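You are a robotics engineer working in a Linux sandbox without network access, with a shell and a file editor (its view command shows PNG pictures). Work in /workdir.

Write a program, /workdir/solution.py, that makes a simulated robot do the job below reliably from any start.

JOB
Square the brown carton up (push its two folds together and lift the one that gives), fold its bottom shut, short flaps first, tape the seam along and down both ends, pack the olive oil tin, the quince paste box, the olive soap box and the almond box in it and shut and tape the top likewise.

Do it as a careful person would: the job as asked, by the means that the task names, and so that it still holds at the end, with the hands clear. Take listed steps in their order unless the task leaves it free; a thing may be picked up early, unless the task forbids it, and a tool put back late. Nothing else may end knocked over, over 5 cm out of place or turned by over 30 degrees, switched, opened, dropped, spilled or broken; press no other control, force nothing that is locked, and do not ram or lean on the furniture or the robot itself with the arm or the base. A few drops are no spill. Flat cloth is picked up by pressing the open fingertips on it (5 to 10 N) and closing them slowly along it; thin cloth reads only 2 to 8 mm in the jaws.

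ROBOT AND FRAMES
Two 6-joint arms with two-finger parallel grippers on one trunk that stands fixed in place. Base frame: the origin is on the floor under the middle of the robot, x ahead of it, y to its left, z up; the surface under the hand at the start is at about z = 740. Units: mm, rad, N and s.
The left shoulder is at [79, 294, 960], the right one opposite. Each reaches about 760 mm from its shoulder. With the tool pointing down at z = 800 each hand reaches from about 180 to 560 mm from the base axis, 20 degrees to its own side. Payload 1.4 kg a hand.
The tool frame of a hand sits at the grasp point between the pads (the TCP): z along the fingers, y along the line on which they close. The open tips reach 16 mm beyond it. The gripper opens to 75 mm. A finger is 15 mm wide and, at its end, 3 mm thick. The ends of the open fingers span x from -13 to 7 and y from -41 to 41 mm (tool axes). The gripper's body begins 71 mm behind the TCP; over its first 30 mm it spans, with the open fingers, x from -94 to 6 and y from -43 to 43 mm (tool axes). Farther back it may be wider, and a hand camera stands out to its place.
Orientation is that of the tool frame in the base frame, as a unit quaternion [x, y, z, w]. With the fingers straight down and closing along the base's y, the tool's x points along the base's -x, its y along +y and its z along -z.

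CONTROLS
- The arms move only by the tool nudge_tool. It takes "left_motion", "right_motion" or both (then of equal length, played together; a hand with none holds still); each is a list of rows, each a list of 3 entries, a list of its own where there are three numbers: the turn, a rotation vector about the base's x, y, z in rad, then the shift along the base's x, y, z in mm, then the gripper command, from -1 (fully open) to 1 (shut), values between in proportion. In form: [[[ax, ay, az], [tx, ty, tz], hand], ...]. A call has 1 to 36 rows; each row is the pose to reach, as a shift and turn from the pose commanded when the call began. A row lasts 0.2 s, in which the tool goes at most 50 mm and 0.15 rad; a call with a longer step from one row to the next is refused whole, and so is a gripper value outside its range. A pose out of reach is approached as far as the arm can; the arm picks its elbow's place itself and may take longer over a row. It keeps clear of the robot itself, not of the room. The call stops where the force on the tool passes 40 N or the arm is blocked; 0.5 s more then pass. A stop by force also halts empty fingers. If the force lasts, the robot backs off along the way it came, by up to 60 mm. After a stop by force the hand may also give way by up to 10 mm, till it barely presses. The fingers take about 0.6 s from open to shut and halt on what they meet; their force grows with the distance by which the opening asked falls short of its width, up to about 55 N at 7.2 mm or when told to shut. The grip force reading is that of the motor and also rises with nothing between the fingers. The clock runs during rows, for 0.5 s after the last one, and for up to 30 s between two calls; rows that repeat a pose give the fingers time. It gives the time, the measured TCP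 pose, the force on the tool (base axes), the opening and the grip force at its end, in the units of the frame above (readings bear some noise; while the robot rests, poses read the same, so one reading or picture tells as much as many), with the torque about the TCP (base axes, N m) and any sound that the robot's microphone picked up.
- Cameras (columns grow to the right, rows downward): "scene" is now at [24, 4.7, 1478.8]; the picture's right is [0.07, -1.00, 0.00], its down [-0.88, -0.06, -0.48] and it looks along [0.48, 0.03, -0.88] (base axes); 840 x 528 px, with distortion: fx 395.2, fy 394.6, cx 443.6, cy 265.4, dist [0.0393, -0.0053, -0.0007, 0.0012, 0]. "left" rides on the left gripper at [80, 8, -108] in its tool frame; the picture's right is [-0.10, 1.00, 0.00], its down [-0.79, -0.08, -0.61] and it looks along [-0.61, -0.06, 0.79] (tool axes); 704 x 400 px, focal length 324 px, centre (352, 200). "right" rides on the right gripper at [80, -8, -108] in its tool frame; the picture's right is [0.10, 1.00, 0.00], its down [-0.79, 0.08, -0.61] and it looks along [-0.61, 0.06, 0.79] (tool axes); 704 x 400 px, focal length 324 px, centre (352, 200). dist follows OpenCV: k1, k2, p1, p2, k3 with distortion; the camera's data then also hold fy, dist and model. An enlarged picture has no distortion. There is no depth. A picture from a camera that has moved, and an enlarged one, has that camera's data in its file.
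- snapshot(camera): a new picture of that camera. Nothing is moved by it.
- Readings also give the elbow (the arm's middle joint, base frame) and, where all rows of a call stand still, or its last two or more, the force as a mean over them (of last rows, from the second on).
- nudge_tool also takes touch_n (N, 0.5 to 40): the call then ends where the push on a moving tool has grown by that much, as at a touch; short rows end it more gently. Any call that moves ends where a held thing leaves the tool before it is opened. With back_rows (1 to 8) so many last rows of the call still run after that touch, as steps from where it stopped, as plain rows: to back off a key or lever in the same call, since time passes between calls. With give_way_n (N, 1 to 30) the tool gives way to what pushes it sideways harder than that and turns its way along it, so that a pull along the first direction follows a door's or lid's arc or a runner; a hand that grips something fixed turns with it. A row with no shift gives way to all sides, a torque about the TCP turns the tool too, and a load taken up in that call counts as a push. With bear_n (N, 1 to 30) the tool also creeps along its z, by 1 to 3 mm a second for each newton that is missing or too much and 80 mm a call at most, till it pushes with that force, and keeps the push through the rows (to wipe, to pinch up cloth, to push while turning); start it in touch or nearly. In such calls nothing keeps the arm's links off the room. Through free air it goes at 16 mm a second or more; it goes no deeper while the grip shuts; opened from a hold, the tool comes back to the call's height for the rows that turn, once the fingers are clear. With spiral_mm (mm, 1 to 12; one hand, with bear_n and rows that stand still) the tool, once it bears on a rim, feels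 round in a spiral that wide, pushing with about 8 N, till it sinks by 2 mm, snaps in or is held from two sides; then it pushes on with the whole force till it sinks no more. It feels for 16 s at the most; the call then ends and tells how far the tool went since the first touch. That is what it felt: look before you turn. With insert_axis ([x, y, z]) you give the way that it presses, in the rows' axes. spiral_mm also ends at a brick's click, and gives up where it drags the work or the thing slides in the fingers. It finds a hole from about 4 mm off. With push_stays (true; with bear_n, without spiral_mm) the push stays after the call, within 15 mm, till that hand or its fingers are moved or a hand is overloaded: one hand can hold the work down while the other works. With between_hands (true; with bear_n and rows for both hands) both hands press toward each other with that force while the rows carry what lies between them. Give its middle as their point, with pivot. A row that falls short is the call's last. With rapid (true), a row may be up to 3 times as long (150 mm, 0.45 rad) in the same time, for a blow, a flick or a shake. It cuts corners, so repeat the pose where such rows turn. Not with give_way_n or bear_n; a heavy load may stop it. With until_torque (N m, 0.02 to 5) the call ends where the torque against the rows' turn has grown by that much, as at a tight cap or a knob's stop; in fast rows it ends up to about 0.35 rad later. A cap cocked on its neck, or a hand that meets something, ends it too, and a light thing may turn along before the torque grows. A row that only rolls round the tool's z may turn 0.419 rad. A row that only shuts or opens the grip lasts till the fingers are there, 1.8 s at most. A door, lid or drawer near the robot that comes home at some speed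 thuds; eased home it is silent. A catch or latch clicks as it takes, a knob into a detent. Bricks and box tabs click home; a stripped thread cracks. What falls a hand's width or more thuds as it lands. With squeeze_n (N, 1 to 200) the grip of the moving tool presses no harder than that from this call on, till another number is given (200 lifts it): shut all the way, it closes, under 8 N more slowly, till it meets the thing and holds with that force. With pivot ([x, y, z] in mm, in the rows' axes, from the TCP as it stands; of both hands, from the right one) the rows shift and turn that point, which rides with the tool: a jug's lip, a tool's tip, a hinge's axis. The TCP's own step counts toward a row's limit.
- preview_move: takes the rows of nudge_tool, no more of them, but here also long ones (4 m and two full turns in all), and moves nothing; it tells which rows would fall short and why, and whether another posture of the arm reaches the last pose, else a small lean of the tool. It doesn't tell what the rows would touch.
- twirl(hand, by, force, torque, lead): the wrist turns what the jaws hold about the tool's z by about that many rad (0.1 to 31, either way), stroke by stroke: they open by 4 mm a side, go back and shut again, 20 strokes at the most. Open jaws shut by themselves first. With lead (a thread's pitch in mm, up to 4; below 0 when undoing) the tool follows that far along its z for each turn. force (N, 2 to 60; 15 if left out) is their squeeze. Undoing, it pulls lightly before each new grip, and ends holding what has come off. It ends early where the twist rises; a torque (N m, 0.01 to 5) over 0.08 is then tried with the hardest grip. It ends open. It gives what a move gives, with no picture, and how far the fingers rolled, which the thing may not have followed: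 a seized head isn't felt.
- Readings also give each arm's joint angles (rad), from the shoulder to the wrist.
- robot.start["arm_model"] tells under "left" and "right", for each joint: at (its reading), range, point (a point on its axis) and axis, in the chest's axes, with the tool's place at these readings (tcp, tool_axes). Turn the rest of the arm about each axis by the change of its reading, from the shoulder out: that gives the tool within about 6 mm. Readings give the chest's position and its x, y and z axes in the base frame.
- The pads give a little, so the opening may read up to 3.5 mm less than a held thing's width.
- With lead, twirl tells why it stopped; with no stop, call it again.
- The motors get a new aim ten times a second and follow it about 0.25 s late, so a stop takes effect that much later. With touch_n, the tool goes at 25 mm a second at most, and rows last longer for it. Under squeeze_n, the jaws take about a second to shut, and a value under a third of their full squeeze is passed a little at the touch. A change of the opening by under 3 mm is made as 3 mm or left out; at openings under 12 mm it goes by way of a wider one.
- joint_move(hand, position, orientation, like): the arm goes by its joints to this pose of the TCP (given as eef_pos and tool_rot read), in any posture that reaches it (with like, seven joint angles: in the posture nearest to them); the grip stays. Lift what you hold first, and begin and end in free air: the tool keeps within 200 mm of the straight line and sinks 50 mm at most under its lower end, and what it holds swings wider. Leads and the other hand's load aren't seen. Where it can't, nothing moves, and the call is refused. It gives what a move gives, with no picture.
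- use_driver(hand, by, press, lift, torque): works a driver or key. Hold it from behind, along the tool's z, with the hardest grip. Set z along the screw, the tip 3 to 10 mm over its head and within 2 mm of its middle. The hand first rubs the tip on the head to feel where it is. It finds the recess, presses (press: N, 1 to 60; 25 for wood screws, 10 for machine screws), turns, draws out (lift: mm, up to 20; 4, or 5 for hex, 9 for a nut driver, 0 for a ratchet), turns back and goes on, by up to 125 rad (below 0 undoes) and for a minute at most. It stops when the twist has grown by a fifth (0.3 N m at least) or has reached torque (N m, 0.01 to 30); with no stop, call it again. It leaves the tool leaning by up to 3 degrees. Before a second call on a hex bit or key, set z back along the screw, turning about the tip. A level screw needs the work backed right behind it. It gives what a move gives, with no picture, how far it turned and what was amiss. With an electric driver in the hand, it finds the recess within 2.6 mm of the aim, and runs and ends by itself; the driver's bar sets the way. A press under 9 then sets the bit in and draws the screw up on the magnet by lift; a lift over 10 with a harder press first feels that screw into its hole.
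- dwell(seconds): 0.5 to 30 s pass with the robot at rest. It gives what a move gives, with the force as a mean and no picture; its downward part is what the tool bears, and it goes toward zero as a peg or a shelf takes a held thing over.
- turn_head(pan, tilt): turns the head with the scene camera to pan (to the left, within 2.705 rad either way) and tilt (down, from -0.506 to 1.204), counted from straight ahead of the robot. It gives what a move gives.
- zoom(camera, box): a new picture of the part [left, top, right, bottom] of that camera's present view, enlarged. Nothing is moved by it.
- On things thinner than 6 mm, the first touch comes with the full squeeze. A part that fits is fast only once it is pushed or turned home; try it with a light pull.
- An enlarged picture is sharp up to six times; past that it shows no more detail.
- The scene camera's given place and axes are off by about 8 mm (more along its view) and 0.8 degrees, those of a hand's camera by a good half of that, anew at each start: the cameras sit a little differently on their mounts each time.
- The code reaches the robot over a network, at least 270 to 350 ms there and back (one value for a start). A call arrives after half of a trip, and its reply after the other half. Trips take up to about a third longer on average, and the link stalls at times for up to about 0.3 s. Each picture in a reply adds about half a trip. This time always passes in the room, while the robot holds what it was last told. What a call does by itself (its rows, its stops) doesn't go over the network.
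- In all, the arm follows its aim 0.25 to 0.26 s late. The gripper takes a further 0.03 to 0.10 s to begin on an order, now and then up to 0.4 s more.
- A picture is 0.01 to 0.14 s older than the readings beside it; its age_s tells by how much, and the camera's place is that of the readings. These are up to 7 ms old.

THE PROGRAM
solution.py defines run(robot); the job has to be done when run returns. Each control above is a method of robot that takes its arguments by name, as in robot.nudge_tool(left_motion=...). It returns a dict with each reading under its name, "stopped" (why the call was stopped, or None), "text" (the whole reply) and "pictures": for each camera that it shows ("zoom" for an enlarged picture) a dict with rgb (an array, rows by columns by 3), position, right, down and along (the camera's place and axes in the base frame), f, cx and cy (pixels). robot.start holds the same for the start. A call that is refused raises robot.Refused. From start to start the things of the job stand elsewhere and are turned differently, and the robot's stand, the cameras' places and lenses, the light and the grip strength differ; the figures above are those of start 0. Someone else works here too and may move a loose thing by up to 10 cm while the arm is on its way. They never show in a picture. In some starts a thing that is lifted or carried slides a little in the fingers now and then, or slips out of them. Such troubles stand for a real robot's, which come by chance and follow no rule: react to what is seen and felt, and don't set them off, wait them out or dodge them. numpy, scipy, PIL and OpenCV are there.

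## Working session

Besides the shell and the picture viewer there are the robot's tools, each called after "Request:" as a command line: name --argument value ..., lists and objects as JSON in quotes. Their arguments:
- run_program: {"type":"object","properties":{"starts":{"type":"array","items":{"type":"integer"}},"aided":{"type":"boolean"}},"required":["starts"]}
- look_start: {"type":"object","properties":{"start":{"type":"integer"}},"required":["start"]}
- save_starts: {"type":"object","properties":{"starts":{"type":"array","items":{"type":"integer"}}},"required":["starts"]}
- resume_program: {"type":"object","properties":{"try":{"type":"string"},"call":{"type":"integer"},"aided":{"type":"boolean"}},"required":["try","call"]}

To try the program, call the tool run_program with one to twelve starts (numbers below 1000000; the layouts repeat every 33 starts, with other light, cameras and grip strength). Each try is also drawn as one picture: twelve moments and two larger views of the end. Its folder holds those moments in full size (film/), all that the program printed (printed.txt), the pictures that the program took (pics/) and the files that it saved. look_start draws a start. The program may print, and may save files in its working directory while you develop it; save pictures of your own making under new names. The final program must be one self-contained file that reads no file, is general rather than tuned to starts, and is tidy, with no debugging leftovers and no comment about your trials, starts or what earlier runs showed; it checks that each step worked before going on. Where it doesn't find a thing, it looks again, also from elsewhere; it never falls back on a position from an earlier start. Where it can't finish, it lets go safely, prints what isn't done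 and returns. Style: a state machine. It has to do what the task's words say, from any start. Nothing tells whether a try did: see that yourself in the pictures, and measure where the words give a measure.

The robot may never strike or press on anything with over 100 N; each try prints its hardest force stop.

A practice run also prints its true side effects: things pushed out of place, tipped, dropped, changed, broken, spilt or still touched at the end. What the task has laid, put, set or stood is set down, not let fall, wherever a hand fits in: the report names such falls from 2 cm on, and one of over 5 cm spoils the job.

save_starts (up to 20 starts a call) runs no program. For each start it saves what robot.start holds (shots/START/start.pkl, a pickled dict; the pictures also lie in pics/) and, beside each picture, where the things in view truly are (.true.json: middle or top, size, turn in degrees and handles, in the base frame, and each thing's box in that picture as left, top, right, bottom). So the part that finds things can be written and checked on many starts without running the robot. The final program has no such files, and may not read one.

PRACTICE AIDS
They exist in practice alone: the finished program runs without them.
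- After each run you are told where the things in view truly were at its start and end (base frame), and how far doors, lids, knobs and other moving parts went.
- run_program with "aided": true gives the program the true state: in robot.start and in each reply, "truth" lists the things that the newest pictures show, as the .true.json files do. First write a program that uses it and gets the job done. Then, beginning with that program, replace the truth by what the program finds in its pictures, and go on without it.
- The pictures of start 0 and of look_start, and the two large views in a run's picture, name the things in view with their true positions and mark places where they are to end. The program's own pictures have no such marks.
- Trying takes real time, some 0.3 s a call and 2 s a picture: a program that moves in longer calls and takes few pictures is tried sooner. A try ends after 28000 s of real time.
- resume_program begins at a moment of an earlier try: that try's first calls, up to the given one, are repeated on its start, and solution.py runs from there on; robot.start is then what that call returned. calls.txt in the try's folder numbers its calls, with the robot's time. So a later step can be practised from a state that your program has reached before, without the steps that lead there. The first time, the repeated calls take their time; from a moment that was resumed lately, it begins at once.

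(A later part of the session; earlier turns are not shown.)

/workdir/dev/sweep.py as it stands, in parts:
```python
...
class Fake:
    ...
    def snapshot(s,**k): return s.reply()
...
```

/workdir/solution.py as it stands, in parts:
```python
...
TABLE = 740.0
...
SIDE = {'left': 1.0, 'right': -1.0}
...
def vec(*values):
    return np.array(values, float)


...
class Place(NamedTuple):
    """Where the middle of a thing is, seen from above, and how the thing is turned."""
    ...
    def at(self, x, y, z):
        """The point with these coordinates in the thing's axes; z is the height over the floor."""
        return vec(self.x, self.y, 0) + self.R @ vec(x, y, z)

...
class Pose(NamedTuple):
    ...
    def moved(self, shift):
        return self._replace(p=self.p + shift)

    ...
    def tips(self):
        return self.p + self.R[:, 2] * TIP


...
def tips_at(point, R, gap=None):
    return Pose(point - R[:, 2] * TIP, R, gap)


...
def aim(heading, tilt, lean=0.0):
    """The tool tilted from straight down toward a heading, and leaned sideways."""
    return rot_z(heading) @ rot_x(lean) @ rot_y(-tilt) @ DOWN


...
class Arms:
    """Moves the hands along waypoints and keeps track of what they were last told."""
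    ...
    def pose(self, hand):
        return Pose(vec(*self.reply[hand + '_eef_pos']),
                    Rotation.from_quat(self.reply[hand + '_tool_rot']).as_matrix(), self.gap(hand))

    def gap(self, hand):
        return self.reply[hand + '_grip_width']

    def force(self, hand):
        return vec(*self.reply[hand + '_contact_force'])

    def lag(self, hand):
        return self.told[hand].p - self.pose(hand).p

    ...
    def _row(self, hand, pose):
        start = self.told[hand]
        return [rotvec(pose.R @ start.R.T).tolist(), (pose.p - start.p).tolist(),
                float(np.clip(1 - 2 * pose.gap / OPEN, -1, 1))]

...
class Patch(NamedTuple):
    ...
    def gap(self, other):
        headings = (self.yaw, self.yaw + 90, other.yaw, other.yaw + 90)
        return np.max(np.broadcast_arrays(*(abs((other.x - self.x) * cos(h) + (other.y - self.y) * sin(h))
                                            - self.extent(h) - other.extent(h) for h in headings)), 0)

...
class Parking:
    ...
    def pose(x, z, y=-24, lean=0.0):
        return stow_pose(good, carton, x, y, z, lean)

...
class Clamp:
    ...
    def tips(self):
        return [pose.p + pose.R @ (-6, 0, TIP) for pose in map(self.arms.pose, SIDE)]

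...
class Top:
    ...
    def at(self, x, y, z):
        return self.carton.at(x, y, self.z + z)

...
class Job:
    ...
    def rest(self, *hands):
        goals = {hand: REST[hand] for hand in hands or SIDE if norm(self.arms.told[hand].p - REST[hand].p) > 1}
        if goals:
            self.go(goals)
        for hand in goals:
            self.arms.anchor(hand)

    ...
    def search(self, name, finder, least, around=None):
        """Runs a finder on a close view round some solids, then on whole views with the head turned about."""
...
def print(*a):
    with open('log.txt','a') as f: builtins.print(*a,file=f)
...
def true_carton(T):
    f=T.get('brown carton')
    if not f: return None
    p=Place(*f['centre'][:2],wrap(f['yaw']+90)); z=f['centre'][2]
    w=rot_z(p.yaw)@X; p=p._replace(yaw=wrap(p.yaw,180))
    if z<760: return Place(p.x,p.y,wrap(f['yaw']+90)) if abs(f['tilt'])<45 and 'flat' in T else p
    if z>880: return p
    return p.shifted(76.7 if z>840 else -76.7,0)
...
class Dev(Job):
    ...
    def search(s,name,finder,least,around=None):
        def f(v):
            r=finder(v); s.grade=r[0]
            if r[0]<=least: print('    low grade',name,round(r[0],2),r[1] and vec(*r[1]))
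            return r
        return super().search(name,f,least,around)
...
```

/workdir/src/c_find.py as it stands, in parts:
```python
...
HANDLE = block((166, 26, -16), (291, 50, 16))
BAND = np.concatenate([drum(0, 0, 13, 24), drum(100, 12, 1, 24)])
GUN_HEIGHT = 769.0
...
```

View /workdir/m.png

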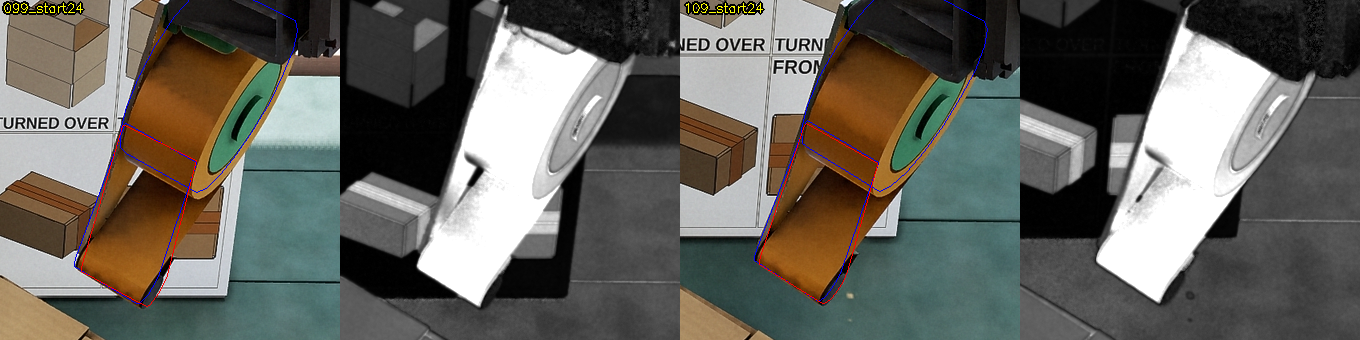

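```bash
cd /workdir/dev; sed -i 's/drum(100, 12, 1, 24)\])/drum(100, 10, 1, 24), drum(61, 92, 1, 24)])/' ../src/c_find.py; python3 t_roller.py 099 109; cd ..; TR=2 ./dv
```

```text
099_start24 149 0.88 felt[-7.2 -2.8  4.1] est[-4.4  0.2  2.3] across[-3.6 -1.7  0.2]
109_start24 351 0.88 felt[-3.2 -4.3 -0.3] est[ 2.4 -0.7 -1.3] across[1.8 0.6 0.2]
```

Request:
run_program --starts '[0,1,2,3]' --aided true

```text
start 0: the program ran to its end; ended at 542 s after 212 calls; force stops 0; side effects: none; picture: runs/111_start0/film.png
truly, at the start (base frame, mm): brown carton middle [480.0, -108.0, 742.0], turned -97.0 degrees; olive oil tin middle [370.0, 119.0, 759.0], turned -137.0 degrees; brown carton inside top [436.0, -102.0, 818.0], turned -97.0 degrees; quince paste box middle [375.0, 277.0, 756.0], turned -141.0 degrees; olive soap box middle [511.0, 151.0, 755.0], turned 176.0 degrees; almond box middle [498.0, 296.0, 759.0], turned -114.0 degrees; brown carton left bottom flap middle [401.0, -62.0, 748.0], turned to 0.0 degrees (shut 90.0, open 0.0); brown carton front bottom flap middle [392.0, -97.0, 742.0], turned to 0.0 degrees (shut 90.0, open 0.0); brown carton back bottom flap middle [373.0, -245.0, 751.0], turned to 0.0 degrees (shut 90.0, open 0.0); brown carton left wall middle [485.0, -73.0, 748.0], turned to 2.0 degrees (shut 90.0, open 0.0); brown carton back wall middle [461.0, -257.0, 751.0], turned to 178.0 degrees (shut 90.0, open 0.0); brown carton left top flap middle [569.0, -84.0, 748.0], turned to 0.0 degrees (shut 90.0, open 0.0); brown carton front top flap middle [568.0, -119.0, 742.0], turned to 0.0 degrees (shut 90.0, open 0.0); brown carton back top flap middle [549.0, -268.0, 751.0], turned to 0.0 degrees (shut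 90.0, open 0.0)
truly, at the end (base frame, mm): brown carton middle [380.0, -140.0, 866.0], turned -32.0 degrees; olive oil tin middle [290.0, 231.0, 759.0], turned 179.0 degrees; brown carton inside top [421.0, -75.0, 911.0], turned -32.0 degrees; quince paste box middle [422.0, 415.0, 756.0], turned -90.0 degrees; olive soap box middle [507.0, 413.0, 755.0], turned -91.0 degrees; almond box middle [498.0, 296.0, 759.0], turned -114.0 degrees; brown carton right wall middle [519.0, -136.0, 866.0], turned to 87.4 degrees (shut 90.0, open 0.0); brown carton right bottom flap middle [487.0, -114.0, 911.0], turned to 93.8 degrees (shut 90.0, open 0.0); brown carton left wall middle [328.0, -18.0, 866.0], turned to 87.4 degrees (shut 90.0, open 0.0); brown carton left bottom flap middle [360.0, -39.0, 911.0], turned to 92.8 degrees (shut 90.0, open 0.0); brown carton front bottom flap middle [395.0, -116.0, 942.0], turned to 48.4 degrees (shut 90.0, open 0.0); brown carton right top flap middle [518.0, -136.0, 782.0], turned to 0.2 degrees (shut 90.0, open 0.0); brown carton back bottom flap middle [451.0, -38.0, 942.0], turned to 49.2 degrees (shut 90.0, open 0.0); brown carton left top flap middle [329.0, -18.0, 782.0], turned to 0.2 degrees (shut 90.0, open 0.0); brown carton front top flap middle [381.0, -140.0, 778.0], turned to 1.2 degrees (shut 90.0, open 0.0); brown carton back wall middle [467.0, -13.0, 866.0], turned to 92.6 degrees (shut 90.0, open 0.0)
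truly, parts that move: brown carton left bottom flap turns from 90 (shut) to 0 (open) degrees: 0 at the start, -2.7 to 159.5 on the way, 92.8 at the end; brown carton front bottom flap turns from 90 (shut) to 0 (open) degrees: 0 at the start, -1.5 to 90.4 on the way, 48.4 at the end; brown carton back bottom flap turns from 90 (shut) to 0 (open) degrees: 0 at the start, -2.5 to 84.4 on the way, 49.2 at the end; brown carton left wall turns from 90 (shut) to 0 (open) degrees: 2 at the start, 2 to 135 on the way, 87.4 at the end; brown carton back wall turns from 90 (shut) to 0 (open) degrees: 178 at the start, 45 to 178 on the way, 92.6 at the end; brown carton left top flap turns from 90 (shut) to 0 (open) degrees: 0 at the start, 0 to 0.2 on the way, 0.2 at the end; brown carton front top flap turns from 90 (shut) to 0 (open) degrees: 0 at the start, -1.4 to 9.5 on the way, 1.2 at the end; brown carton back top flap turns from 90 (shut) to 0 (open) degrees: 0 at the start, 0 to 4.3 on the way, 0.9 at the end

start 1: the program ran to its end; ended at 236 s after 94 calls; force stops 0; side effects: none; picture: runs/111_start1/film.png
truly, at the start (base frame, mm): brown carton middle [496.0, -195.0, 742.0], turned -76.0 degrees; olive oil tin middle [690.0, -1.0, 759.0], turned -112.0 degrees; brown carton inside top [453.0, -205.0, 818.0], turned -76.0 degrees; quince paste box middle [633.0, 166.0, 756.0], turned 180.0 degrees; olive soap box middle [511.0, 106.0, 755.0], turned 140.0 degrees; almond box middle [580.0, 0.0, 759.0], turned -174.0 degrees; brown carton left bottom flap middle [405.0, -181.0, 748.0], turned to 0.0 degrees (shut 90.0, open 0.0); brown carton front bottom flap middle [410.0, -216.0, 742.0], turned to 0.0 degrees (shut 90.0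, open 0.0); brown carton back bottom flap middle [445.0, -361.0, 751.0], turned to 0.0 degrees (shut 90.0, open 0.0); brown carton left wall middle [488.0, -161.0, 748.0], turned to 2.0 degrees (shut 90.0, open 0.0); brown carton back wall middle [531.0, -340.0, 751.0], turned to 178.0 degrees (shut 90.0, open 0.0); brown carton left top flap middle [571.0, -141.0, 748.0], turned to 0.0 degrees (shut 90.0, open 0.0); brown carton front top flap middle [583.0, -174.0, 742.0], turned to 0.0 degrees (shut 90.0, open 0.0); brown carton back top flap middle [618.0, -320.0, 751.0], turned to 0.0 degrees (shut 90.0, open 0.0); spindle block middle [500.0, 688.0, 755.0], turned -90.0 degrees
truly, at the end (base frame, mm): brown carton middle [496.0, -195.0, 742.0], turned -76.0 degrees; olive oil tin middle [702.0, -6.0, 759.0], turned -113.0 degrees; brown carton inside top [453.0, -205.0, 818.0], turned -76.0 degrees; quince paste box middle [685.0, 235.0, 756.0], turned -174.0 degrees; olive soap box middle [556.0, 252.0, 755.0], turned 178.0 degrees; almond box middle [461.0, 254.0, 759.0], turned 88.0 degrees; brown carton back bottom flap middle [445.0, -361.0, 751.0], turned to 0.0 degrees (shut 90.0, open 0.0); spindle block middle [500.0, 688.0, 755.0], turned -90.0 degrees; green tape gun middle [568.0, -672.0, 769.0], turned 13.0 degrees; brown carton back wall middle [531.0, -340.0, 751.0], turned to 178.0 degrees (shut 90.0, open 0.0); brown carton front bottom flap middle [410.0, -216.0, 742.0], turned to 0.0 degrees (shut 90.0, open 0.0); steel press disc middle [660.0, 696.0, 806.0], turned 0.0 degrees
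truly, parts that move: brown carton left bottom flap turns from 90 (shut) to 0 (open) degrees: 0 at the start, 0 to 0 on the way, 0 at the end; brown carton front bottom flap turns from 90 (shut) to 0 (open) degrees: 0 at the start, 0 to 0 on the way, 0 at the end; brown carton back bottom flap turns from 90 (shut) to 0 (open) degrees: 0 at the start, 0 to 0 on the way, 0 at the end; brown carton left wall turns from 90 (shut) to 0 (open) degrees: 2 at the start, 2 to 2 on the way, 2 at the end; brown carton back wall turns from 90 (shut) to 0 (open) degrees: 178 at the start, 178 to 178 on the way, 178 at the end; brown carton left top flap turns from 90 (shut) to 0 (open) degrees: 0 at the start, 0 to 0 on the way, 0 at the end; brown carton front top flap turns from 90 (shut) to 0 (open) degrees: 0 at the start, 0 to 0 on the way, 0 at the end; brown carton back top flap turns from 90 (shut) to 0 (open) degrees: 0 at the start, 0 to 0 on the way, 0 at the end

start 2: the program ran to its end; ended at 314 s after 123 calls; force stops 0; side effects: none; picture: runs/111_start2/film.png
truly, at the start (base frame, mm): brown carton middle [550.0, -276.0, 742.0], turned -129.0 degrees; olive oil tin middle [391.0, -94.0, 759.0], turned -163.0 degrees; brown carton inside top [515.0, -248.0, 818.0], turned -129.0 degrees; quince paste box middle [549.0, 97.0, 756.0], turned 21.0 degrees; olive soap box middle [603.0, -84.0, 755.0], turned -171.0 degrees; almond box middle [680.0, 38.0, 759.0], turned 25.0 degrees; brown carton back bottom flap middle [387.0, -337.0, 751.0], turned to 0.0 degrees (shut 90.0, open 0.0); brown carton front bottom flap middle [481.0, -220.0, 742.0], turned to 0.0 degrees (shut 90.0, open 0.0); brown carton left bottom flap middle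 [506.0, -195.0, 748.0], turned to 0.0 degrees (shut 90.0, open 0.0); brown carton back wall middle [456.0, -393.0, 751.0], turned to 178.0 degrees (shut 90.0, open 0.0); spindle block middle [450.0, 688.0, 755.0], turned -90.0 degrees; brown carton left wall middle [572.0, -249.0, 748.0], turned to 2.0 degrees (shut 90.0, open 0.0); brown carton back top flap middle [526.0, -448.0, 751.0], turned to 0.0 degrees (shut 90.0, open 0.0); brown carton front top flap middle [619.0, -331.0, 742.0], turned to 0.0 degrees (shut 90.0, open 0.0); brown carton left top flap middle [638.0, -302.0, 748.0], turned to 0.0 degrees (shut 90.0, open 0.0)
truly, at the end (base frame, mm): brown carton middle [507.0, -96.0, 742.0], turned -82.0 degrees; olive oil tin middle [342.0, 270.0, 759.0], turned -139.0 degrees; quince paste box middle [550.0, 279.0, 756.0], turned 40.0 degrees; olive soap box middle [448.0, 223.0, 755.0], turned -180.0 degrees; almond box middle [674.0, 246.0, 759.0], turned 43.0 degrees; spindle block middle [450.0, 688.0, 755.0], turned -90.0 degrees; brown carton right bottom flap middle [443.0, -252.0, 809.0], turned to -1.5 degrees (shut 90.0, open 0.0); green tape gun middle [541.0, -643.0, 769.0], turned -11.0 degrees; steel press disc middle [610.0, 696.0, 806.0], turned 0.0 degrees; brown carton back bottom flap middle [428.0, -174.0, 879.0], turned to 0.7 degrees (shut 90.0, open 0.0); woven press mat middle [610.0, 748.0, 806.0], turned 0.0 degrees
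truly, parts that move: brown carton back bottom flap turns from 90 (shut) to 0 (open) degrees: 0 at the start, -0.1 to 1.6 on the way, 0.7 at the end; brown carton front bottom flap turns from 90 (shut) to 0 (open) degrees: 0 at the start, 0 to 0.6 on the way, 0.6 at the end; brown carton left bottom flap turns from 90 (shut) to 0 (open) degrees: 0 at the start, -1.3 to 1 on the way, -1.3 at the end; brown carton back wall turns from 90 (shut) to 0 (open) degrees: 178 at the start, 45 to 178 on the way, 116.6 at the end; brown carton left wall turns from 90 (shut) to 0 (open) degrees: 2 at the start, 2 to 135 on the way, 63.4 at the end; brown carton back top flap turns from 90 (shut) to 0 (open) degrees: 0 at the start, 0 to 0 on the way, 0 at the end; brown carton front top flap turns from 90 (shut) to 0 (open) degrees: 0 at the start, 0 to 0.4 on the way, 0.4 at the end; brown carton left top flap turns from 90 (shut) to 0 (open) degrees: 0 at the start, 0 to 0 on the way, 0 at the end

start 3: the program ran to its end; ended at 1108 s after 429 calls; force stops 0; side effects: none; picture: runs/111_start3/film.png
truly, at the start (base frame, mm): brown carton middle [448.0, -93.0, 742.0], turned -65.0 degrees; olive oil tin middle [487.0, 156.0, 759.0], turned 33.0 degrees; brown carton inside top [408.0, -112.0, 818.0], turned -65.0 degrees; quince paste box middle [422.0, 323.0, 756.0], turned -180.0 degrees; olive soap box middle [668.0, 104.0, 755.0], turned -172.0 degrees; almond box middle [673.0, 267.0, 759.0], turned -62.0 degrees; brown carton left bottom flap middle [356.0, -97.0, 748.0], turned to 0.0 degrees (shut 90.0, open 0.0); brown carton front bottom flap middle [368.0, -131.0, 742.0], turned to 0.0 degrees (shut 90.0, open 0.0); brown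 carton left wall middle [433.0, -61.0, 748.0], turned to 2.0 degrees (shut 90.0, open 0.0); brown carton left top flap middle [511.0, -26.0, 748.0], turned to 0.0 degrees (shut 90.0, open 0.0); brown carton back bottom flap middle [431.0, -267.0, 751.0], turned to 0.0 degrees (shut 90.0, open 0.0); brown carton front top flap middle [529.0, -56.0, 742.0], turned to 0.0 degrees (shut 90.0, open 0.0); brown carton back wall middle [511.0, -229.0, 751.0], turned to 178.0 degrees (shut 90.0, open 0.0); brown carton back top flap middle [592.0, -192.0, 751.0], turned to 0.0 degrees (shut 90.0, open 0.0)
truly, at the end (base frame, mm): brown carton middle [500.0, -14.0, 792.0], turned -40.0 degrees; olive oil tin middle [444.0, -129.0, 766.0], turned -40.0 degrees; brown carton inside top [451.0, -73.0, 748.0], turned -40.0 degrees; quince paste box middle [495.0, -56.0, 762.0], turned 141.0 degrees; olive soap box middle [465.0, -97.0, 794.0], turned 140.0 degrees; almond box middle [497.0, -51.0, 797.0], turned -40.0 degrees; green tape gun middle [494.0, -475.0, 769.0], turned 29.0 degrees
truly, parts that move: brown carton left bottom flap turns from 90 (shut) to 0 (open) degrees: 0 at the start, -5.5 to 164.2 on the way, 90.3 at the end; brown carton front bottom flap turns from 90 (shut) to 0 (open) degrees: 0 at the start, -3.2 to 90.5 on the way, 90 at the end; brown carton left wall turns from 90 (shut) to 0 (open) degrees: 2 at the start, 2 to 135 on the way, 87.5 at the end; brown carton left top flap turns from 90 (shut) to 0 (open) degrees: 0 at the start, 0 to 162.5 on the way, 94.8 at the end; brown carton back bottom flap turns from 90 (shut) to 0 (open) degrees: 0 at the start, -2.7 to 90.4 on the way, 90 at the end; brown carton front top flap turns from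 90 (shut) to 0 (open) degrees: 0 at the start, -4.1 to 90.4 on the way, 90.3 at the end; brown carton back wall turns from 90 (shut) to 0 (open) degrees: 178 at the start, 45 to 178 on the way, 92.5 at the end; brown carton back top flap turns from 90 (shut) to 0 (open) degrees: 0 at the start, -4.2 to 90.3 on the way, 90.3 at the end
```

```bash
cd /workdir; ls runs | tail -4
```

```text
111_start0
111_start1
111_start2
111_start3
```

```bash
cd /workdir; for s in 0 1 2; do grep -v "heard: rip$" runs/111_start$s/log.txt | cut -c1-190 | tail -42; echo; done; ls -l --time-style=full-iso runs/111*/log.txt runs/111*/state_0.pkl | cut -c30-
```

```text
[26 t50] clear
    shift quince paste box carry [374. 277.  38.] [417. 410.  90.]
[39 t78] clear
    shift olive oil tin carry [372. 122.  44.] [297. 246.  90.]
[52 t109] clear
    shift olive oil tin carry [299. 234.  89.] [296. 236.   0.]
[65 t142] clear
[67 t146] fetch
    flat [ 471. -182.   -7.] err [-0.1 -0.7  0.4] g0.96  
[75 t165] fetch
    flat [ 478. -142.   -1.] err [ 0.3 -1.9  1. ] g0.96  
[77 t171] square
[91 t207] stand
    carton [475. -43.   4.] err [-1.5  0.4 -0.2] g0.98 [84.] t0  
   >> 96 left hand out of reach, approached as far as the arm can: row 1 (row 1: the arm would meet the robot's body; short by 9.0 mm and 0.0 rad)
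   >> 97 left hand out of reach, approached as far as the arm can: row 1 (row 1: the arm would meet the robot's body; short by 14.0 mm and 0.0 rad)
   >> 98 left hand out of reach, approached as far as the arm can: row 1 (row 1: the arm would meet the robot's body; short by 16.0 mm and 0.0 rad)
   >> 99 left hand out of reach, approached as far as the arm can: row 1 (row 1: the arm would meet the robot's body; short by 17.0 mm and 0.0 rad)
   >> 100 left hand out of reach, approached as far as the arm can: row 1 (row 1: the arm would meet the robot's body; short by 18.0 mm and 0.0 rad)
   >> 101 left hand out of reach, approached as far as the arm can: row 1 (row 1: the arm would meet the robot's body; short by 17.0 mm and 0.0 rad)
stand: the fingers missed a flap
[108 t243] stand
    carton [484. -55.   5.] err [-1.8  1.1 -0.3] g0.97 [82.5] t0 rbf=1 
[119 t280] start_short
    carton [487. -81.   8.] err [ 1.4 -2.4 -2.8] g0.87  t90 rbf=1 
[126 t300] fold_short
    carton [486. -77.   8.] err [ 2.  -3.8 -2.8] g0.84  t90  
[132 t323] fold_long
    carton [488. -77.   8.] err [ 1.9 -2.3 -2.4] g0.91  t90  
[146 t370] tape
    carton [491. -70.   3.] err [0.  0.1 0.4] g0.89  t90  
[157 t400] tape
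    carton [421. -73.  59.] err [ 0.9 -0.6  0.4] g0.90  t90  
[168 t429] tape
    carton [419. -77.  58.] err [ 2.2 -0.7  0.4] g0.90  t90  
[179 t457] tape
    carton [420. -76.  58.] err [ 2.4 -1.7  0.1] g0.90  t90  
[190 t485] tape
    carton [422. -75.  58.] err [ 0.9 -0.4  0.2] g0.90  t90  
[201 t514] tape
    carton [420. -76.  59.] err [ 2.1 -1.7 -0.4] g0.90  t90  
Not done: the job stopped at "tape".

[0 t0] survey
    flat [ 514. -268.   14.] err [-1.3 -1.2  0. ] g0.97  
    gun [ 568. -672.   13.] err [-0.1  0.5  0.5] g0.71 tilt0 
[14 t15] clear
    shift almond box drag [578.  -0.   8.] [449.   1.  -0.]
[22 t44] clear
    shift olive soap box carry [510. 107. 141.] [547. 250.   0.]
[35 t88] clear
    shift almond box carry [461.   2. 178.] [386. 266.  90.]
[48 t117] clear
    shift olive oil tin drag [685.   4.  72.] [461.  20.  62.]
   >> 55 stopped in row 11 (left hand): the arm was blocked (hand on something outside); the commanded pose is now the 
clear: stopped in row 11 (left hand): the arm was blocked (hand on something outside); the commanded pose is now the measured one
[60 t148] clear
    shift almond box carry [389. 264.  88.] [456. 255.  90.]
[72 t180] clear
    olive soap box [556. 252. 178.] err [ 54.2 105.2   2. ] g0.00 tilt0 BAD
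    shift quince paste box drag [635. 168.  -1.] [689. 241.   7.]
[81 t204] clear
    olive soap box [556. 252. 178.] err [ 53.6 104.6   0.5] g0.00 tilt0 BAD
    shift olive oil tin drag [690.   0.  66.] [684.  47.  69.]
   >> 88 stopped in row 11 (left hand): the arm was blocked (hand on something outside); the commanded pose is now the 
clear: stopped in row 11 (left hand): the arm was blocked (hand on something outside); the commanded pose is now the measured one
          ^^^^^^^^^^^^^^^^^^^^^^^^^^^^
ValueError: troubles


[0 t0] survey
    flat [ 503. -334.  -39.] err [0.7 1.  1.2] g0.95  
    gun [ 541. -643.  -11.] err [ 1.2  0.3 -1. ] g0.76 tilt0 
[14 t15] clear
    shift quince paste box drag [549.  98. 200.] [552. 280. 220.]
[22 t42] clear
    shift olive oil tin drag [394. -92.  16.] [346. 273.  60.]
[33 t72] clear
    shift olive soap box drag [602. -83.   8.] [531. 150.  25.]
[42 t102] clear
    shift olive soap box carry [534. 151.  26.] [443. 222.   0.]
[55 t135] clear
    shift almond box drag [681.  37.  26.] [673. 245.  43.]
[64 t159] clear
[66 t165] fetch
    flat [ 503. -334.  -39.] err [ 1.4 -1.2  1.8] g0.95  
[75 t183] fetch
    flat [ 491. -228.  -35.] err [ 1.3 -0.1  1.4] g0.95  
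[85 t207] fetch
    flat [ 483. -186.    0.] err [-0.2 -1.5  0.8] g0.96  
[87 t213] square
[101 t249] stand
    carton [ 477. -104.    4.] err [-0.   0.5 -0.6] g0.97 [83.5] t0 bbf=0 rbf=-0 rw=82 
    moved! 105
[105 t260] stand
    carton [476. -95.  -1.] err [-0.5  2.1 -0.2] g0.96 [82.5] t0 rbf=-0 rw=82 
stand: the fingers missed a flap
[114 t290] stand
    carton [ 485. -101.    9.] err [-2.  -0.9  0.4] g0.96 [65.5] t0 bbf=-0 bw=118 rbf=-2 
stand: the fingers missed a flap
          ^^^^^^^^^^^^^^^^^^^^^^^^^^^^
ValueError: troubles


488 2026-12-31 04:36:04.965093362 +0000 runs/111_start0/log.txt
571 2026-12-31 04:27:04.942554301 +0000 runs/111_start0/state_0.pkl
395 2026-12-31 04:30:58.559952245 +0000 runs/111_start1/log.txt
697 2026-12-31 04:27:05.506554321 +0000 runs/111_start1/state_0.pkl
231 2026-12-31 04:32:04.862565262 +0000 runs/111_start2/log.txt
703 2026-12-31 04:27:05.644691378 +0000 runs/111_start2/state_0.pkl
213 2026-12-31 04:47:33.540614059 +0000 runs/111_start3/log.txt
563 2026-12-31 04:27:05.554554323 +0000 runs/111_start3/state_0.pkl
```

```bash
cd /workdir; grep -v "heard: rip$" runs/111_start3/log.txt | cut -c1-150 | tail -n +12 | grep -v "^\[.*\] \(clear\|fetch\)"; head -8 runs/111_start0/log.txt
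```

```text
    flat [ 480. -136.    1.] err [ 0.2 -1.   1.4] g0.96  
[48 t101] square
[62 t135] stand
    carton [478. -50.   4.] err [-2.1  2.2 -0.7] g0.97 [82.2] t0 rbf=-0 
   >> 67 left hand out of reach, approached as far as the arm can: row 2 (row 2: the arm would meet the robot's body; short by 7.0 mm and 0.0 rad)
   >> 68 left hand out of reach, approached as far as the arm can: row 1 (row 1: the arm would meet the robot's body; short by 15.0 mm and 0.0 rad)
   >> 69 left hand out of reach, approached as far as the arm can: row 1 (row 1: the arm would meet the robot's body; short by 17.0 mm and 0.0 rad)
   >> 70 left hand out of reach, approached as far as the arm can: row 1 (row 1: the arm would meet the robot's body; short by 17.0 mm and 0.0 rad)
   >> 71 left hand out of reach, approached as far as the arm can: row 1 (row 1: the arm would meet the robot's body; short by 16.0 mm and 0.0 rad)
   >> 77 left hand out of reach, approached as far as the arm can: row 12 (row 12: joint 4 at its end (1 is at the shoulder); short by 9.0 mm and 0.03
   >> 78 left hand out of reach, approached as far as the arm can: row 1 (row 1: joint 4 at its end (1 is at the shoulder); short by 10.0 mm and 0.052
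[81 t182] start_short
    carton [439. -55.  20.] err [  3.1 -11.7  -0.3] g0.62  t90 rbf=0 BAD
[90 t202] fold_short
    carton [435. -49.  18.] err [ 2.5 -3.2 -1. ] g0.78  t90  
[96 t225] fold_long
    carton [436. -44.  18.] err [ 2.3 -1.5 -1.8] g0.88  t90  
[110 t271] tape
    carton [442. -38.  15.] err [ 0.1 -1.2 -0.2] g0.87  t90  
[122 t300] tape
    carton [429. -72.  55.] err [ 1.6 -1.7  0.2] g0.89  t90  
    gun [ 501. -491.    9.] err [ 1.  -1.5  0. ] g0.71 tilt0 
    roller off [-11.8  -7.2  -1.1] slope 85 tilt 85
    roller err [-1.8  0.5  3.3] across [-1.2 -1.6  1.2]
   >> 145 heard: snap, rip
   >> 148 heard: rip, rip, rip
   >> 154 heard: snap
[157 t398] lay_gun
[162 t416] check_tape
    carton [429. -73.  55.] err [ 1.3 -1.5  0.1] g0.95  t90  
    gun [ 492. -477.   29.] err [ 1.5 -1.2  0.5] g0.70 tilt0 
[165 t422] turn_over
    carton [429. -73.  55.] err [ 2.  -1.5  0.1] g0.95  t90  
[177 t449] turn_over
    carton [469. -35.  12.] err [ 0.1 -1.6 -0.1] g0.94  t90  
turn_over: the carton is not between the hands
[187 t478] turn_over
    carton [379. -37.  11.] err [-39.9  -7.6  -0.4] g0.87  t180 rtf=0 BAD
[197 t499] turn_over
    carton [464. -37.   8.] err [-46.4  -7.1  -0.2] g0.89  t180 rtf=0 BAD
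[206 t525] turn_upright
    carton [393. -46.   9.] err [41.4  5.1  1. ] g0.84  t90 rtf=1 BAD
[215 t550] pack
    carton [442.  -1.   9.] err [-1.1 -3.4  0.2] g0.90  t90 ltf=0 
[225 t574] pack
    carton [430.   5.  -4.] err [-0.9 -5.   1.2] g0.90  t90 ltf=0 
    olive oil tin [522. 396.  88.] err [-8.5 -6.8  0.5] g0.00 tilt0 BAD
    olive oil tin [522. 396.  88.] err [-7.  -6.4 -0.2] g0.64 tilt0 BAD
[242 t618] pack
    carton [431.   3.  -4.] err [ 0.  -4.5  0.8] g0.91  t90 ltf=0 
[252 t642] pack
    carton [436.   8.  -4.] err [ 0.8 -5.4  1. ] g0.91  t90 ltf=0 
[262 t665] pack
    carton [436.  12.  -4.] err [ 0.6 -5.6  1.4] g0.90  t90 ltf=0 
[273 t690] pack
    carton [436.  12.  -3.] err [ 0.8 -4.5  1.1] g0.90  t90 ltf=0 
[290 t731] pack
    carton [445.  10.  -4.] err [ 2.  -5.9  1.4] g0.92  t90 ltf=0 
[300 t755] pack
    carton [432.  17.  -3.] err [ 1.8 -5.8  1.5] g0.91  t90 ltf=0 
[317 t798] pack
    carton [432.  17.  -3.] err [ 1.5 -5.8  1.5] g0.91  t90 ltf=0 
    shift almond box drag [672. 268. -62.] [555. 278. -61.]
[327 t823] pack
    carton [432.  17.  -3.] err [ 1.5 -5.8  1.5] g0.91  t90 ltf=0 
[344 t865] pack
    carton [434.  17.  -3.] err [ 1.6 -5.8  1.5] g0.80  t90 ltf=0 
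[346 t871] fold_short
    carton [434.  17.  -3.] err [ 1.6 -6.1  1.7] g0.80  t90 ltf=0 
[355 t890] fold_short
    carton [471. -71.   1.] err [ 2.2 -5.3  2.1] g0.80  t90 rtf=-1 
[361 t914] fold_long
    carton [471. -71.   1.] err [ 2.2 -4.2  1.3] g0.86  t90  
[375 t959] tape
    carton [474. -70.   0.] err [-0.8 -4.8  1. ] g0.89  t90  
[386 t986] tape
    carton [451. -73.  50.] err [ 0.9 -2.2 -0.2] g0.92  t90  
    gun [ 492. -477.   29.] err [ 1.3 -1.6  0.5] g0.71 tilt0 
    roller off [-9.3 -6.4 -4.9] slope 84 tilt 87
    roller err [-3.1  1.2  4.9] across [-1.8 -2.   1.1]
   >> 405 heard: rip, snap, rip
   >> 412 heard: rip, rip, rip
   >> 416 heard: rip, snap, rip
   >> 418 heard: snap
[421 t1084] lay_gun
[426 t1100] check_tape
    carton [451. -73.  50.] err [ 1.3 -2.2 -0.1] g0.97  t90  
    gun [ 494. -475.   29.] err [ 1.2 -0.6  0. ] g0.71 tilt0 
Done.
[0 t0] survey
    flat [ 471. -182.   -7.] err [ 0.1 -0.3  0. ] g0.94  
    gun [ 488. -510.   27.] err [ 1.8  0.6 -1.5] g0.77 tilt0 
[14 t17] clear
    shift olive soap box carry [512. 152. 176.] [502. 406.  90.]
[26 t50] clear
    shift quince paste box carry [374. 277.  38.] [417. 410.  90.]
[39 t78] clear
```

```bash
cd /workdir; ./sh 111_start2 4 400 102-125 111_start0:92-110 111_start1:50-56 111_start1:73-90
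```

```text
(no output)
```

View /workdir/m.png

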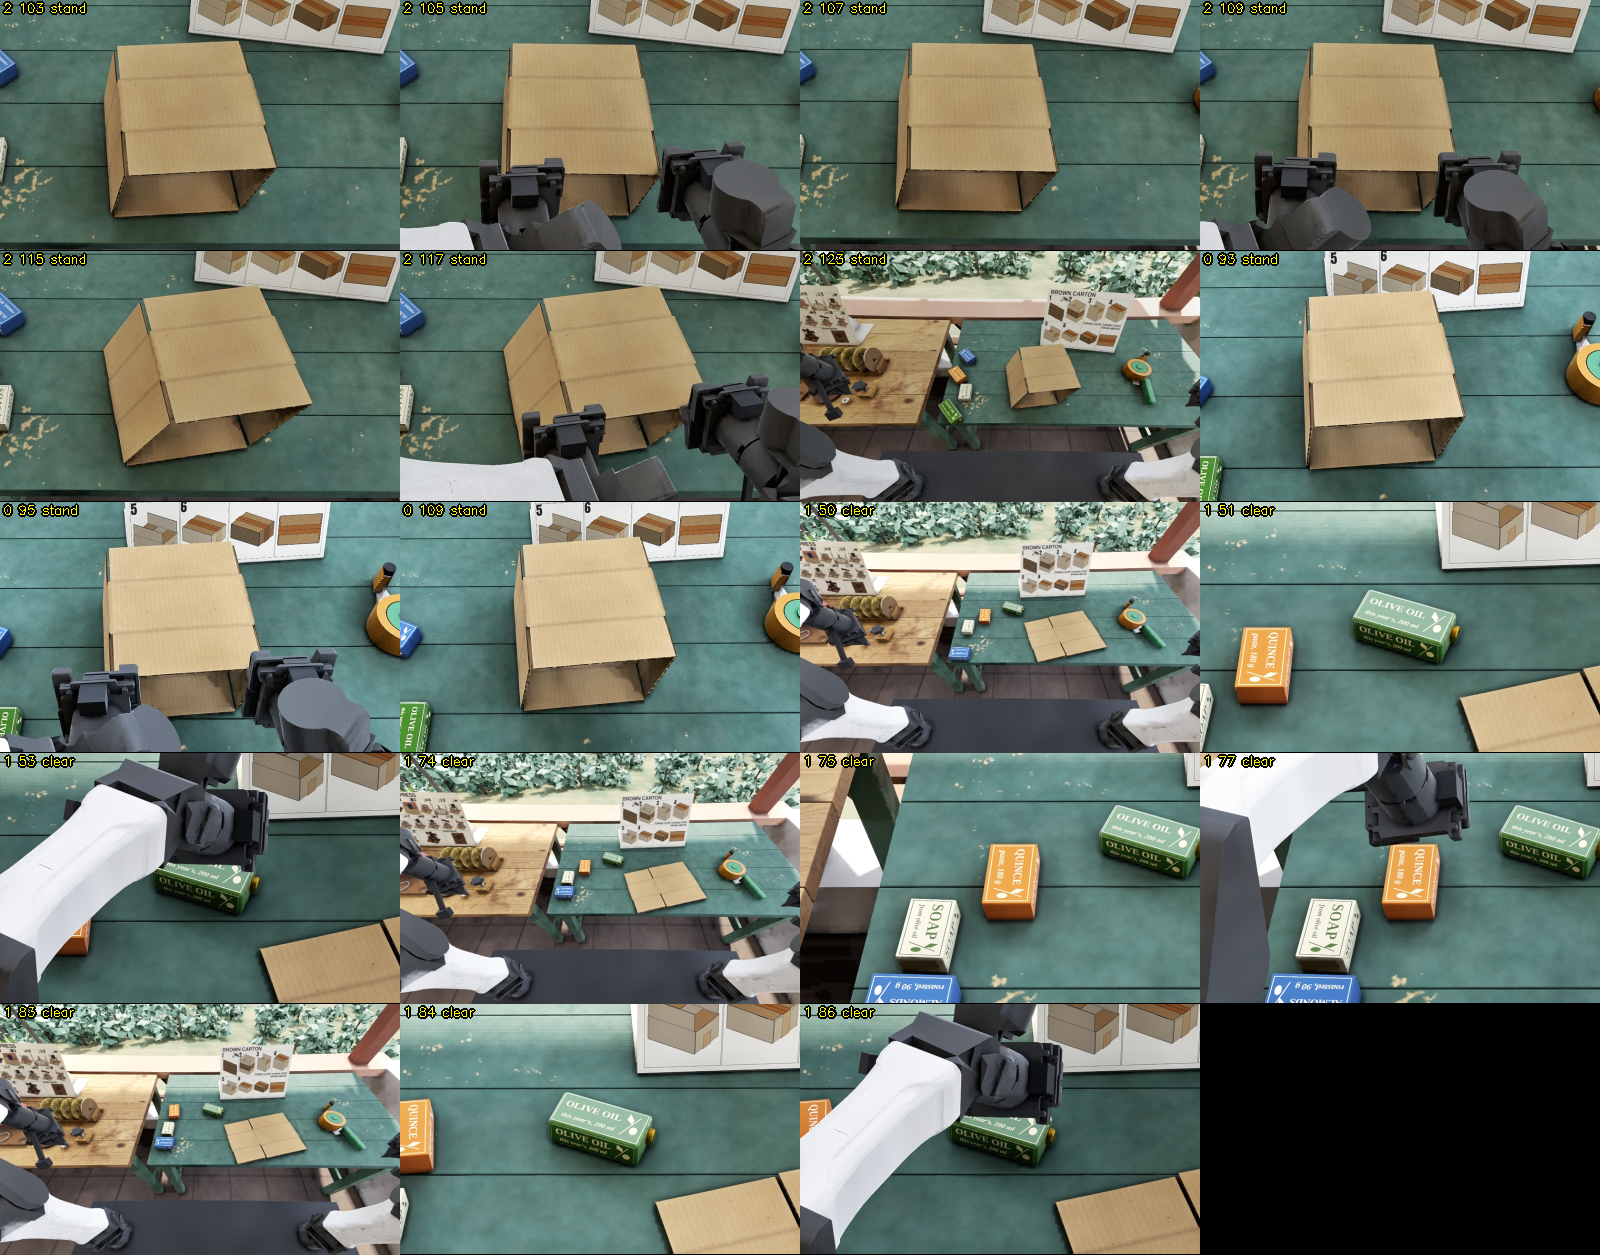

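```bash
cd /workdir; cat > dev/trace.py <<'E'
_mv=Arms.move
def _move(s,paths,*a,**k):
    if s.robot.n>=TRACE[1]: raise ValueError
    try: _mv(s,paths,*a,**k)
    finally:
      if TRACE[0]<=s.robot.n:
        s.robot.snapshot(camera='scene'); T=s.robot.truth; c=true_carton(T); g=len(TRACE)>2 and T.get(TRACE[2])
        print('  ',s.robot.n,*[f'{h[0]}{s.pose(h).tips.round()} lag{s.lag(h).round()} F{s.force(h).round()} g{s.gap(h):.0f}' for h in paths],(vec(*g['centre'],g['yaw'],g['tilt']).round() if g else c and vec(*c).round()))
Arms.move=_move
E
cat > dev/guard.py <<'E'
def _guard(s):
    s.rest()
    for hand in SIDE:
      for z,tilt in ((64,70),(80,70),(64,62)):
        for y in (-30,-60,-100,-140):
            o=''
            for x in (455,465,475,485,495):
                p=tips_at(Place(x,y,0).at(-96,111.5*SIDE[hand]-7,TABLE+z),aim(0,tilt),45)
                t=s.arms.robot._r.preview_move(**{hand+'_motion':[s.arms._row(hand,p.moved(Z*120)),s.arms._row(hand,p)]})['text']
                m=re.search(r'short by ([\d.]+)',t); o+=f" {float(m[1]):3.0f}{'B' if 'body' in t else '?'}" if m else '    -'
            print(hand,z,tilt,y,o)
    raise ValueError
Dev.survey=_guard
E
./dv; cat dev/guard.py >> solution.py
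```

```text
(no output)
```

Request:
run_program --starts '[3]' --aided true

```text
start 3: the program ran to its end; ended at 43 s after 121 calls; force stops 0; side effects: none; picture: runs/112_start3/film.png
truly, at the start (base frame, mm): brown carton middle [448.0, -93.0, 742.0], turned -65.0 degrees; olive oil tin middle [487.0, 156.0, 759.0], turned 33.0 degrees; brown carton inside top [408.0, -112.0, 818.0], turned -65.0 degrees; quince paste box middle [422.0, 323.0, 756.0], turned -180.0 degrees; olive soap box middle [668.0, 104.0, 755.0], turned -172.0 degrees; almond box middle [673.0, 267.0, 759.0], turned -62.0 degrees; brown carton left bottom flap middle [356.0, -97.0, 748.0], turned to 0.0 degrees (shut 90.0, open 0.0); brown carton front bottom flap middle [368.0, -131.0, 742.0], turned to 0.0 degrees (shut 90.0, open 0.0); brown carton left wall middle [433.0, -61.0, 748.0], turned to 2.0 degrees (shut 90.0, open 0.0); brown carton left top flap middle [511.0, -26.0, 748.0], turned to 0.0 degrees (shut 90.0, open 0.0); brown carton back bottom flap middle [431.0, -267.0, 751.0], turned to 0.0 degrees (shut 90.0, open 0.0); brown carton front top flap middle [529.0, -56.0, 742.0], turned to 0.0 degrees (shut 90.0, open 0.0); brown carton back wall middle [511.0, -229.0, 751.0], turned to 178.0 degrees (shut 90.0, open 0.0); brown carton back top flap middle [592.0, -192.0, 751.0], turned to 0.0 degrees (shut 90.0, open 0.0)
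truly, at the end (base frame, mm): brown carton middle [448.0, -93.0, 742.0], turned -65.0 degrees; olive oil tin middle [487.0, 156.0, 759.0], turned 33.0 degrees; brown carton inside top [408.0, -112.0, 818.0], turned -65.0 degrees; quince paste box middle [422.0, 323.0, 756.0], turned -180.0 degrees; olive soap box middle [668.0, 104.0, 755.0], turned -172.0 degrees; almond box middle [673.0, 267.0, 759.0], turned -62.0 degrees; green tape gun middle [501.0, -491.0, 769.0], turned 9.0 degrees; brown carton back bottom flap middle [431.0, -267.0, 751.0], turned to 0.0 degrees (shut 90.0, open 0.0)
truly, parts that move: brown carton left bottom flap turns from 90 (shut) to 0 (open) degrees: 0 at the start, 0 to 0 on the way, 0 at the end; brown carton front bottom flap turns from 90 (shut) to 0 (open) degrees: 0 at the start, 0 to 0 on the way, 0 at the end; brown carton left wall turns from 90 (shut) to 0 (open) degrees: 2 at the start, 2 to 2 on the way, 2 at the end; brown carton left top flap turns from 90 (shut) to 0 (open) degrees: 0 at the start, 0 to 0 on the way, 0 at the end; brown carton back bottom flap turns from 90 (shut) to 0 (open) degrees: 0 at the start, 0 to 0 on the way, 0 at the end; brown carton front top flap turns from 90 (shut) to 0 (open) degrees: 0 at the start, 0 to 0 on the way, 0 at the end; brown carton back wall turns from 90 (shut) to 0 (open) degrees: 178 at the start, 178 to 178 on the way, 178 at the end; brown carton back top flap turns from 90 (shut) to 0 (open) degrees: 0 at the start, 0 to 0 on the way, 0 at the end
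```

```bash
cd /workdir; ./lg 112; ./dv "" 111_start2 101; cat dev/trace.py >> solution.py; echo "TRACE=(103,118)" >> solution.py
```

```text
== 112_start3
[0 t0] survey
left 64 70 -30     -    -    -    -    -
left 64 70 -60     -    -    -    -    -
left 64 70 -100     -    -    -    -    -
left 64 70 -140     -    -    -    -    -
left 80 70 -30     -    -    -    -    -
left 80 70 -60     -    -    -    -    -
left 80 70 -100     -    -    -    -    -
left 80 70 -140     -    -    -    -    -
left 64 62 -30     -    -    -    -    -
left 64 62 -60     -    -    -    -    -
left 64 62 -100     -    -    -    -    -
left 64 62 -140     -    -    -    -    -
right 64 70 -30     -    -    -    -    -
right 64 70 -60     -    -    -    -    -
right 64 70 -100   51?  11?   7?    -    -
right 64 70 -140   81?  70?  49?  15?  10?
right 80 70 -30     -    -    -    -    -
right 80 70 -60     -    -    -    -    -
right 80 70 -100   39?    -    -    -    -
right 80 70 -140   67?  54?  31?    -    -
right 64 62 -30     -    -    -    -    -
right 64 62 -60     -    -    -    -    -
right 64 62 -100     -    -    -    -    -
right 64 62 -140   19?    -    -    -    -
n.py", line 1950, in _guard
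    raise ValueError
ValueError
```

Request:
resume_program --try "runs/111_start2" --call 101 --aided true

```text
start 2: the program ran to its end; ended at 286 s after 17 calls; force stops 0; side effects: none; picture: runs/113_start2/film.png
truly, at the start (base frame, mm): brown carton middle [550.0, -276.0, 742.0], turned -129.0 degrees; olive oil tin middle [391.0, -94.0, 759.0], turned -163.0 degrees; brown carton inside top [515.0, -248.0, 818.0], turned -129.0 degrees; quince paste box middle [549.0, 97.0, 756.0], turned 21.0 degrees; olive soap box middle [603.0, -84.0, 755.0], turned -171.0 degrees; almond box middle [680.0, 38.0, 759.0], turned 25.0 degrees; brown carton back bottom flap middle [387.0, -337.0, 751.0], turned to 0.0 degrees (shut 90.0, open 0.0); brown carton front bottom flap middle [481.0, -220.0, 742.0], turned to 0.0 degrees (shut 90.0, open 0.0); brown carton left bottom flap middle [506.0, -195.0, 748.0], turned to 0.0 degrees (shut 90.0, open 0.0); brown carton back wall middle [456.0, -393.0, 751.0], turned to 178.0 degrees (shut 90.0, open 0.0); spindle block middle [450.0, 688.0, 755.0], turned -90.0 degrees; brown carton left wall middle [572.0, -249.0, 748.0], turned to 2.0 degrees (shut 90.0, open 0.0); brown carton back top flap middle [526.0, -448.0, 751.0], turned to 0.0 degrees (shut 90.0, open 0.0); brown carton front top flap middle [619.0, -331.0, 742.0], turned to 0.0 degrees (shut 90.0, open 0.0); brown carton left top flap middle [638.0, -302.0, 748.0], turned to 0.0 degrees (shut 90.0, open 0.0)
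truly, at the end (base frame, mm): brown carton middle [477.0, -96.0, 742.0], turned -83.0 degrees; olive oil tin middle [342.0, 270.0, 759.0], turned -139.0 degrees; brown carton inside top [433.0, -101.0, 818.0], turned -83.0 degrees; quince paste box middle [550.0, 279.0, 756.0], turned 40.0 degrees; olive soap box middle [448.0, 223.0, 755.0], turned -180.0 degrees; almond box middle [674.0, 246.0, 759.0], turned 43.0 degrees; brown carton left bottom flap middle [384.0, -34.0, 809.0], turned to 0.1 degrees (shut 90.0, open 0.0); brown carton right bottom flap middle [411.0, -257.0, 806.0], turned to -1.6 degrees (shut 90.0, open 0.0); brown carton back bottom flap middle [399.0, -184.0, 872.0], turned to 1.6 degrees (shut 90.0, open 0.0); brown carton left wall middle [469.0, -24.0, 809.0], turned to 58.5 degrees (shut 90.0, open 0.0); brown carton front bottom flap middle [389.0, -107.0, 742.0], turned to 0.7 degrees (shut 90.0, open 0.0); brown carton right wall middle [496.0, -245.0, 807.0], turned to 58.5 degrees (shut 90.0, open 0.0); brown carton back wall middle [487.0, -173.0, 873.0], turned to 121.5 degrees (shut 90.0, open 0.0); brown carton left top flap middle [553.0, -14.0, 809.0], turned to 0.0 degrees (shut 90.0, open 0.0); brown carton right top flap middle [580.0, -235.0, 807.0], turned to -0.0 degrees (shut 90.0, open 0.0); brown carton front top flap middle [565.0, -85.0, 742.0], turned to 0.2 degrees (shut 90.0, open 0.0)
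truly, parts that move: brown carton back bottom flap turns from 90 (shut) to 0 (open) degrees: 0 at the start, 0 to 1.6 on the way, 1.6 at the end; brown carton front bottom flap turns from 90 (shut) to 0 (open) degrees: 0 at the start, 0 to 0.7 on the way, 0.7 at the end; brown carton left bottom flap turns from 90 (shut) to 0 (open) degrees: 0 at the start, 0 to 0.1 on the way, 0.1 at the end; brown carton back wall turns from 90 (shut) to 0 (open) degrees: 178 at the start, 45 to 178 on the way, 121.5 at the end; brown carton left wall turns from 90 (shut) to 0 (open) degrees: 2 at the start, 2 to 135 on the way, 58.5 at the end; brown carton back top flap turns from 90 (shut) to 0 (open) degrees: 0 at the start, 0 to 0 on the way, 0 at the end; brown carton front top flap turns from 90 (shut) to 0 (open) degrees: 0 at the start, 0 to 0.2 on the way, 0.2 at the end; brown carton left top flap turns from 90 (shut) to 0 (open) degrees: 0 at the start, 0 to 0 on the way, 0 at the end
```

```bash
cd /workdir; ./lg 113; ./zs 113 4 1.4 330 180 610 420 102-120
```

```text
== 113_start2
[101 t0] survey
[101 t0] stand
    carton [ 477. -104.    4.] err [-0.   0.5 -0.6] g0.97 [83.5] t0 bbf=0 rbf=-0 rw=82 
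   105 l[334.  -8. 918.] lag[-1. -0. -4.] F[-0.  1.  0.] g45 r[ 349. -231.  918.] lag[-2.  0. -4.] F[2. 0. 1.] g44 [477. -95.  -1.]
    moved! 106
[106 t260] stand
   108 l[318. 517. 989.] lag[-0. -1.  6.] F[ 1. -0. -2.] g0 r[ 275. -556.  997.] lag[ 2. -2. -2.] F[-1.  2. -1.] g0 [477. -95.  -1.]
    carton [477. -95.  -1.] err [0.7 0.1 0.1] g0.97 [83.5] t0 rbf=-0 rw=82 
   111 l[341.  11. 918.] lag[ 0.  0. -4.] F[1. 0. 2.] g45 r[ 337. -213.  914.] lag[ 1.  1. -0.] F[ 2. -0.  2.] g45 [477. -95.  -1.]
   114 l[382.  13. 804.] lag[ 1. -2.  0.] F[-2.  1.  1.] g45 r[ 376. -212.  800.] lag[-4. -4. -8.] F[-0.  1. -1.] g45 [480. -96.   6.]
   116 l[383.  11. 803.] lag[ 0. -0.  1.] F[-0.  1. -0.] g0 r[ 372. -215.  792.] lag[-0. -1. -1.] F[1. 0. 0.] g0 [477. -96.   7.]
stand: the fingers missed a flap
   118 l[383.  11. 803.] lag[ 0.  0. -0.] F[-0.  0.  1.] g25 r[ 372. -214.  792.] lag[ 0. -1.  0.] F[ 0. -0. -1.] g25 [477. -96.   7.]
ror
                            ^^^^^^^^^^^^^^^^
ValueError
```

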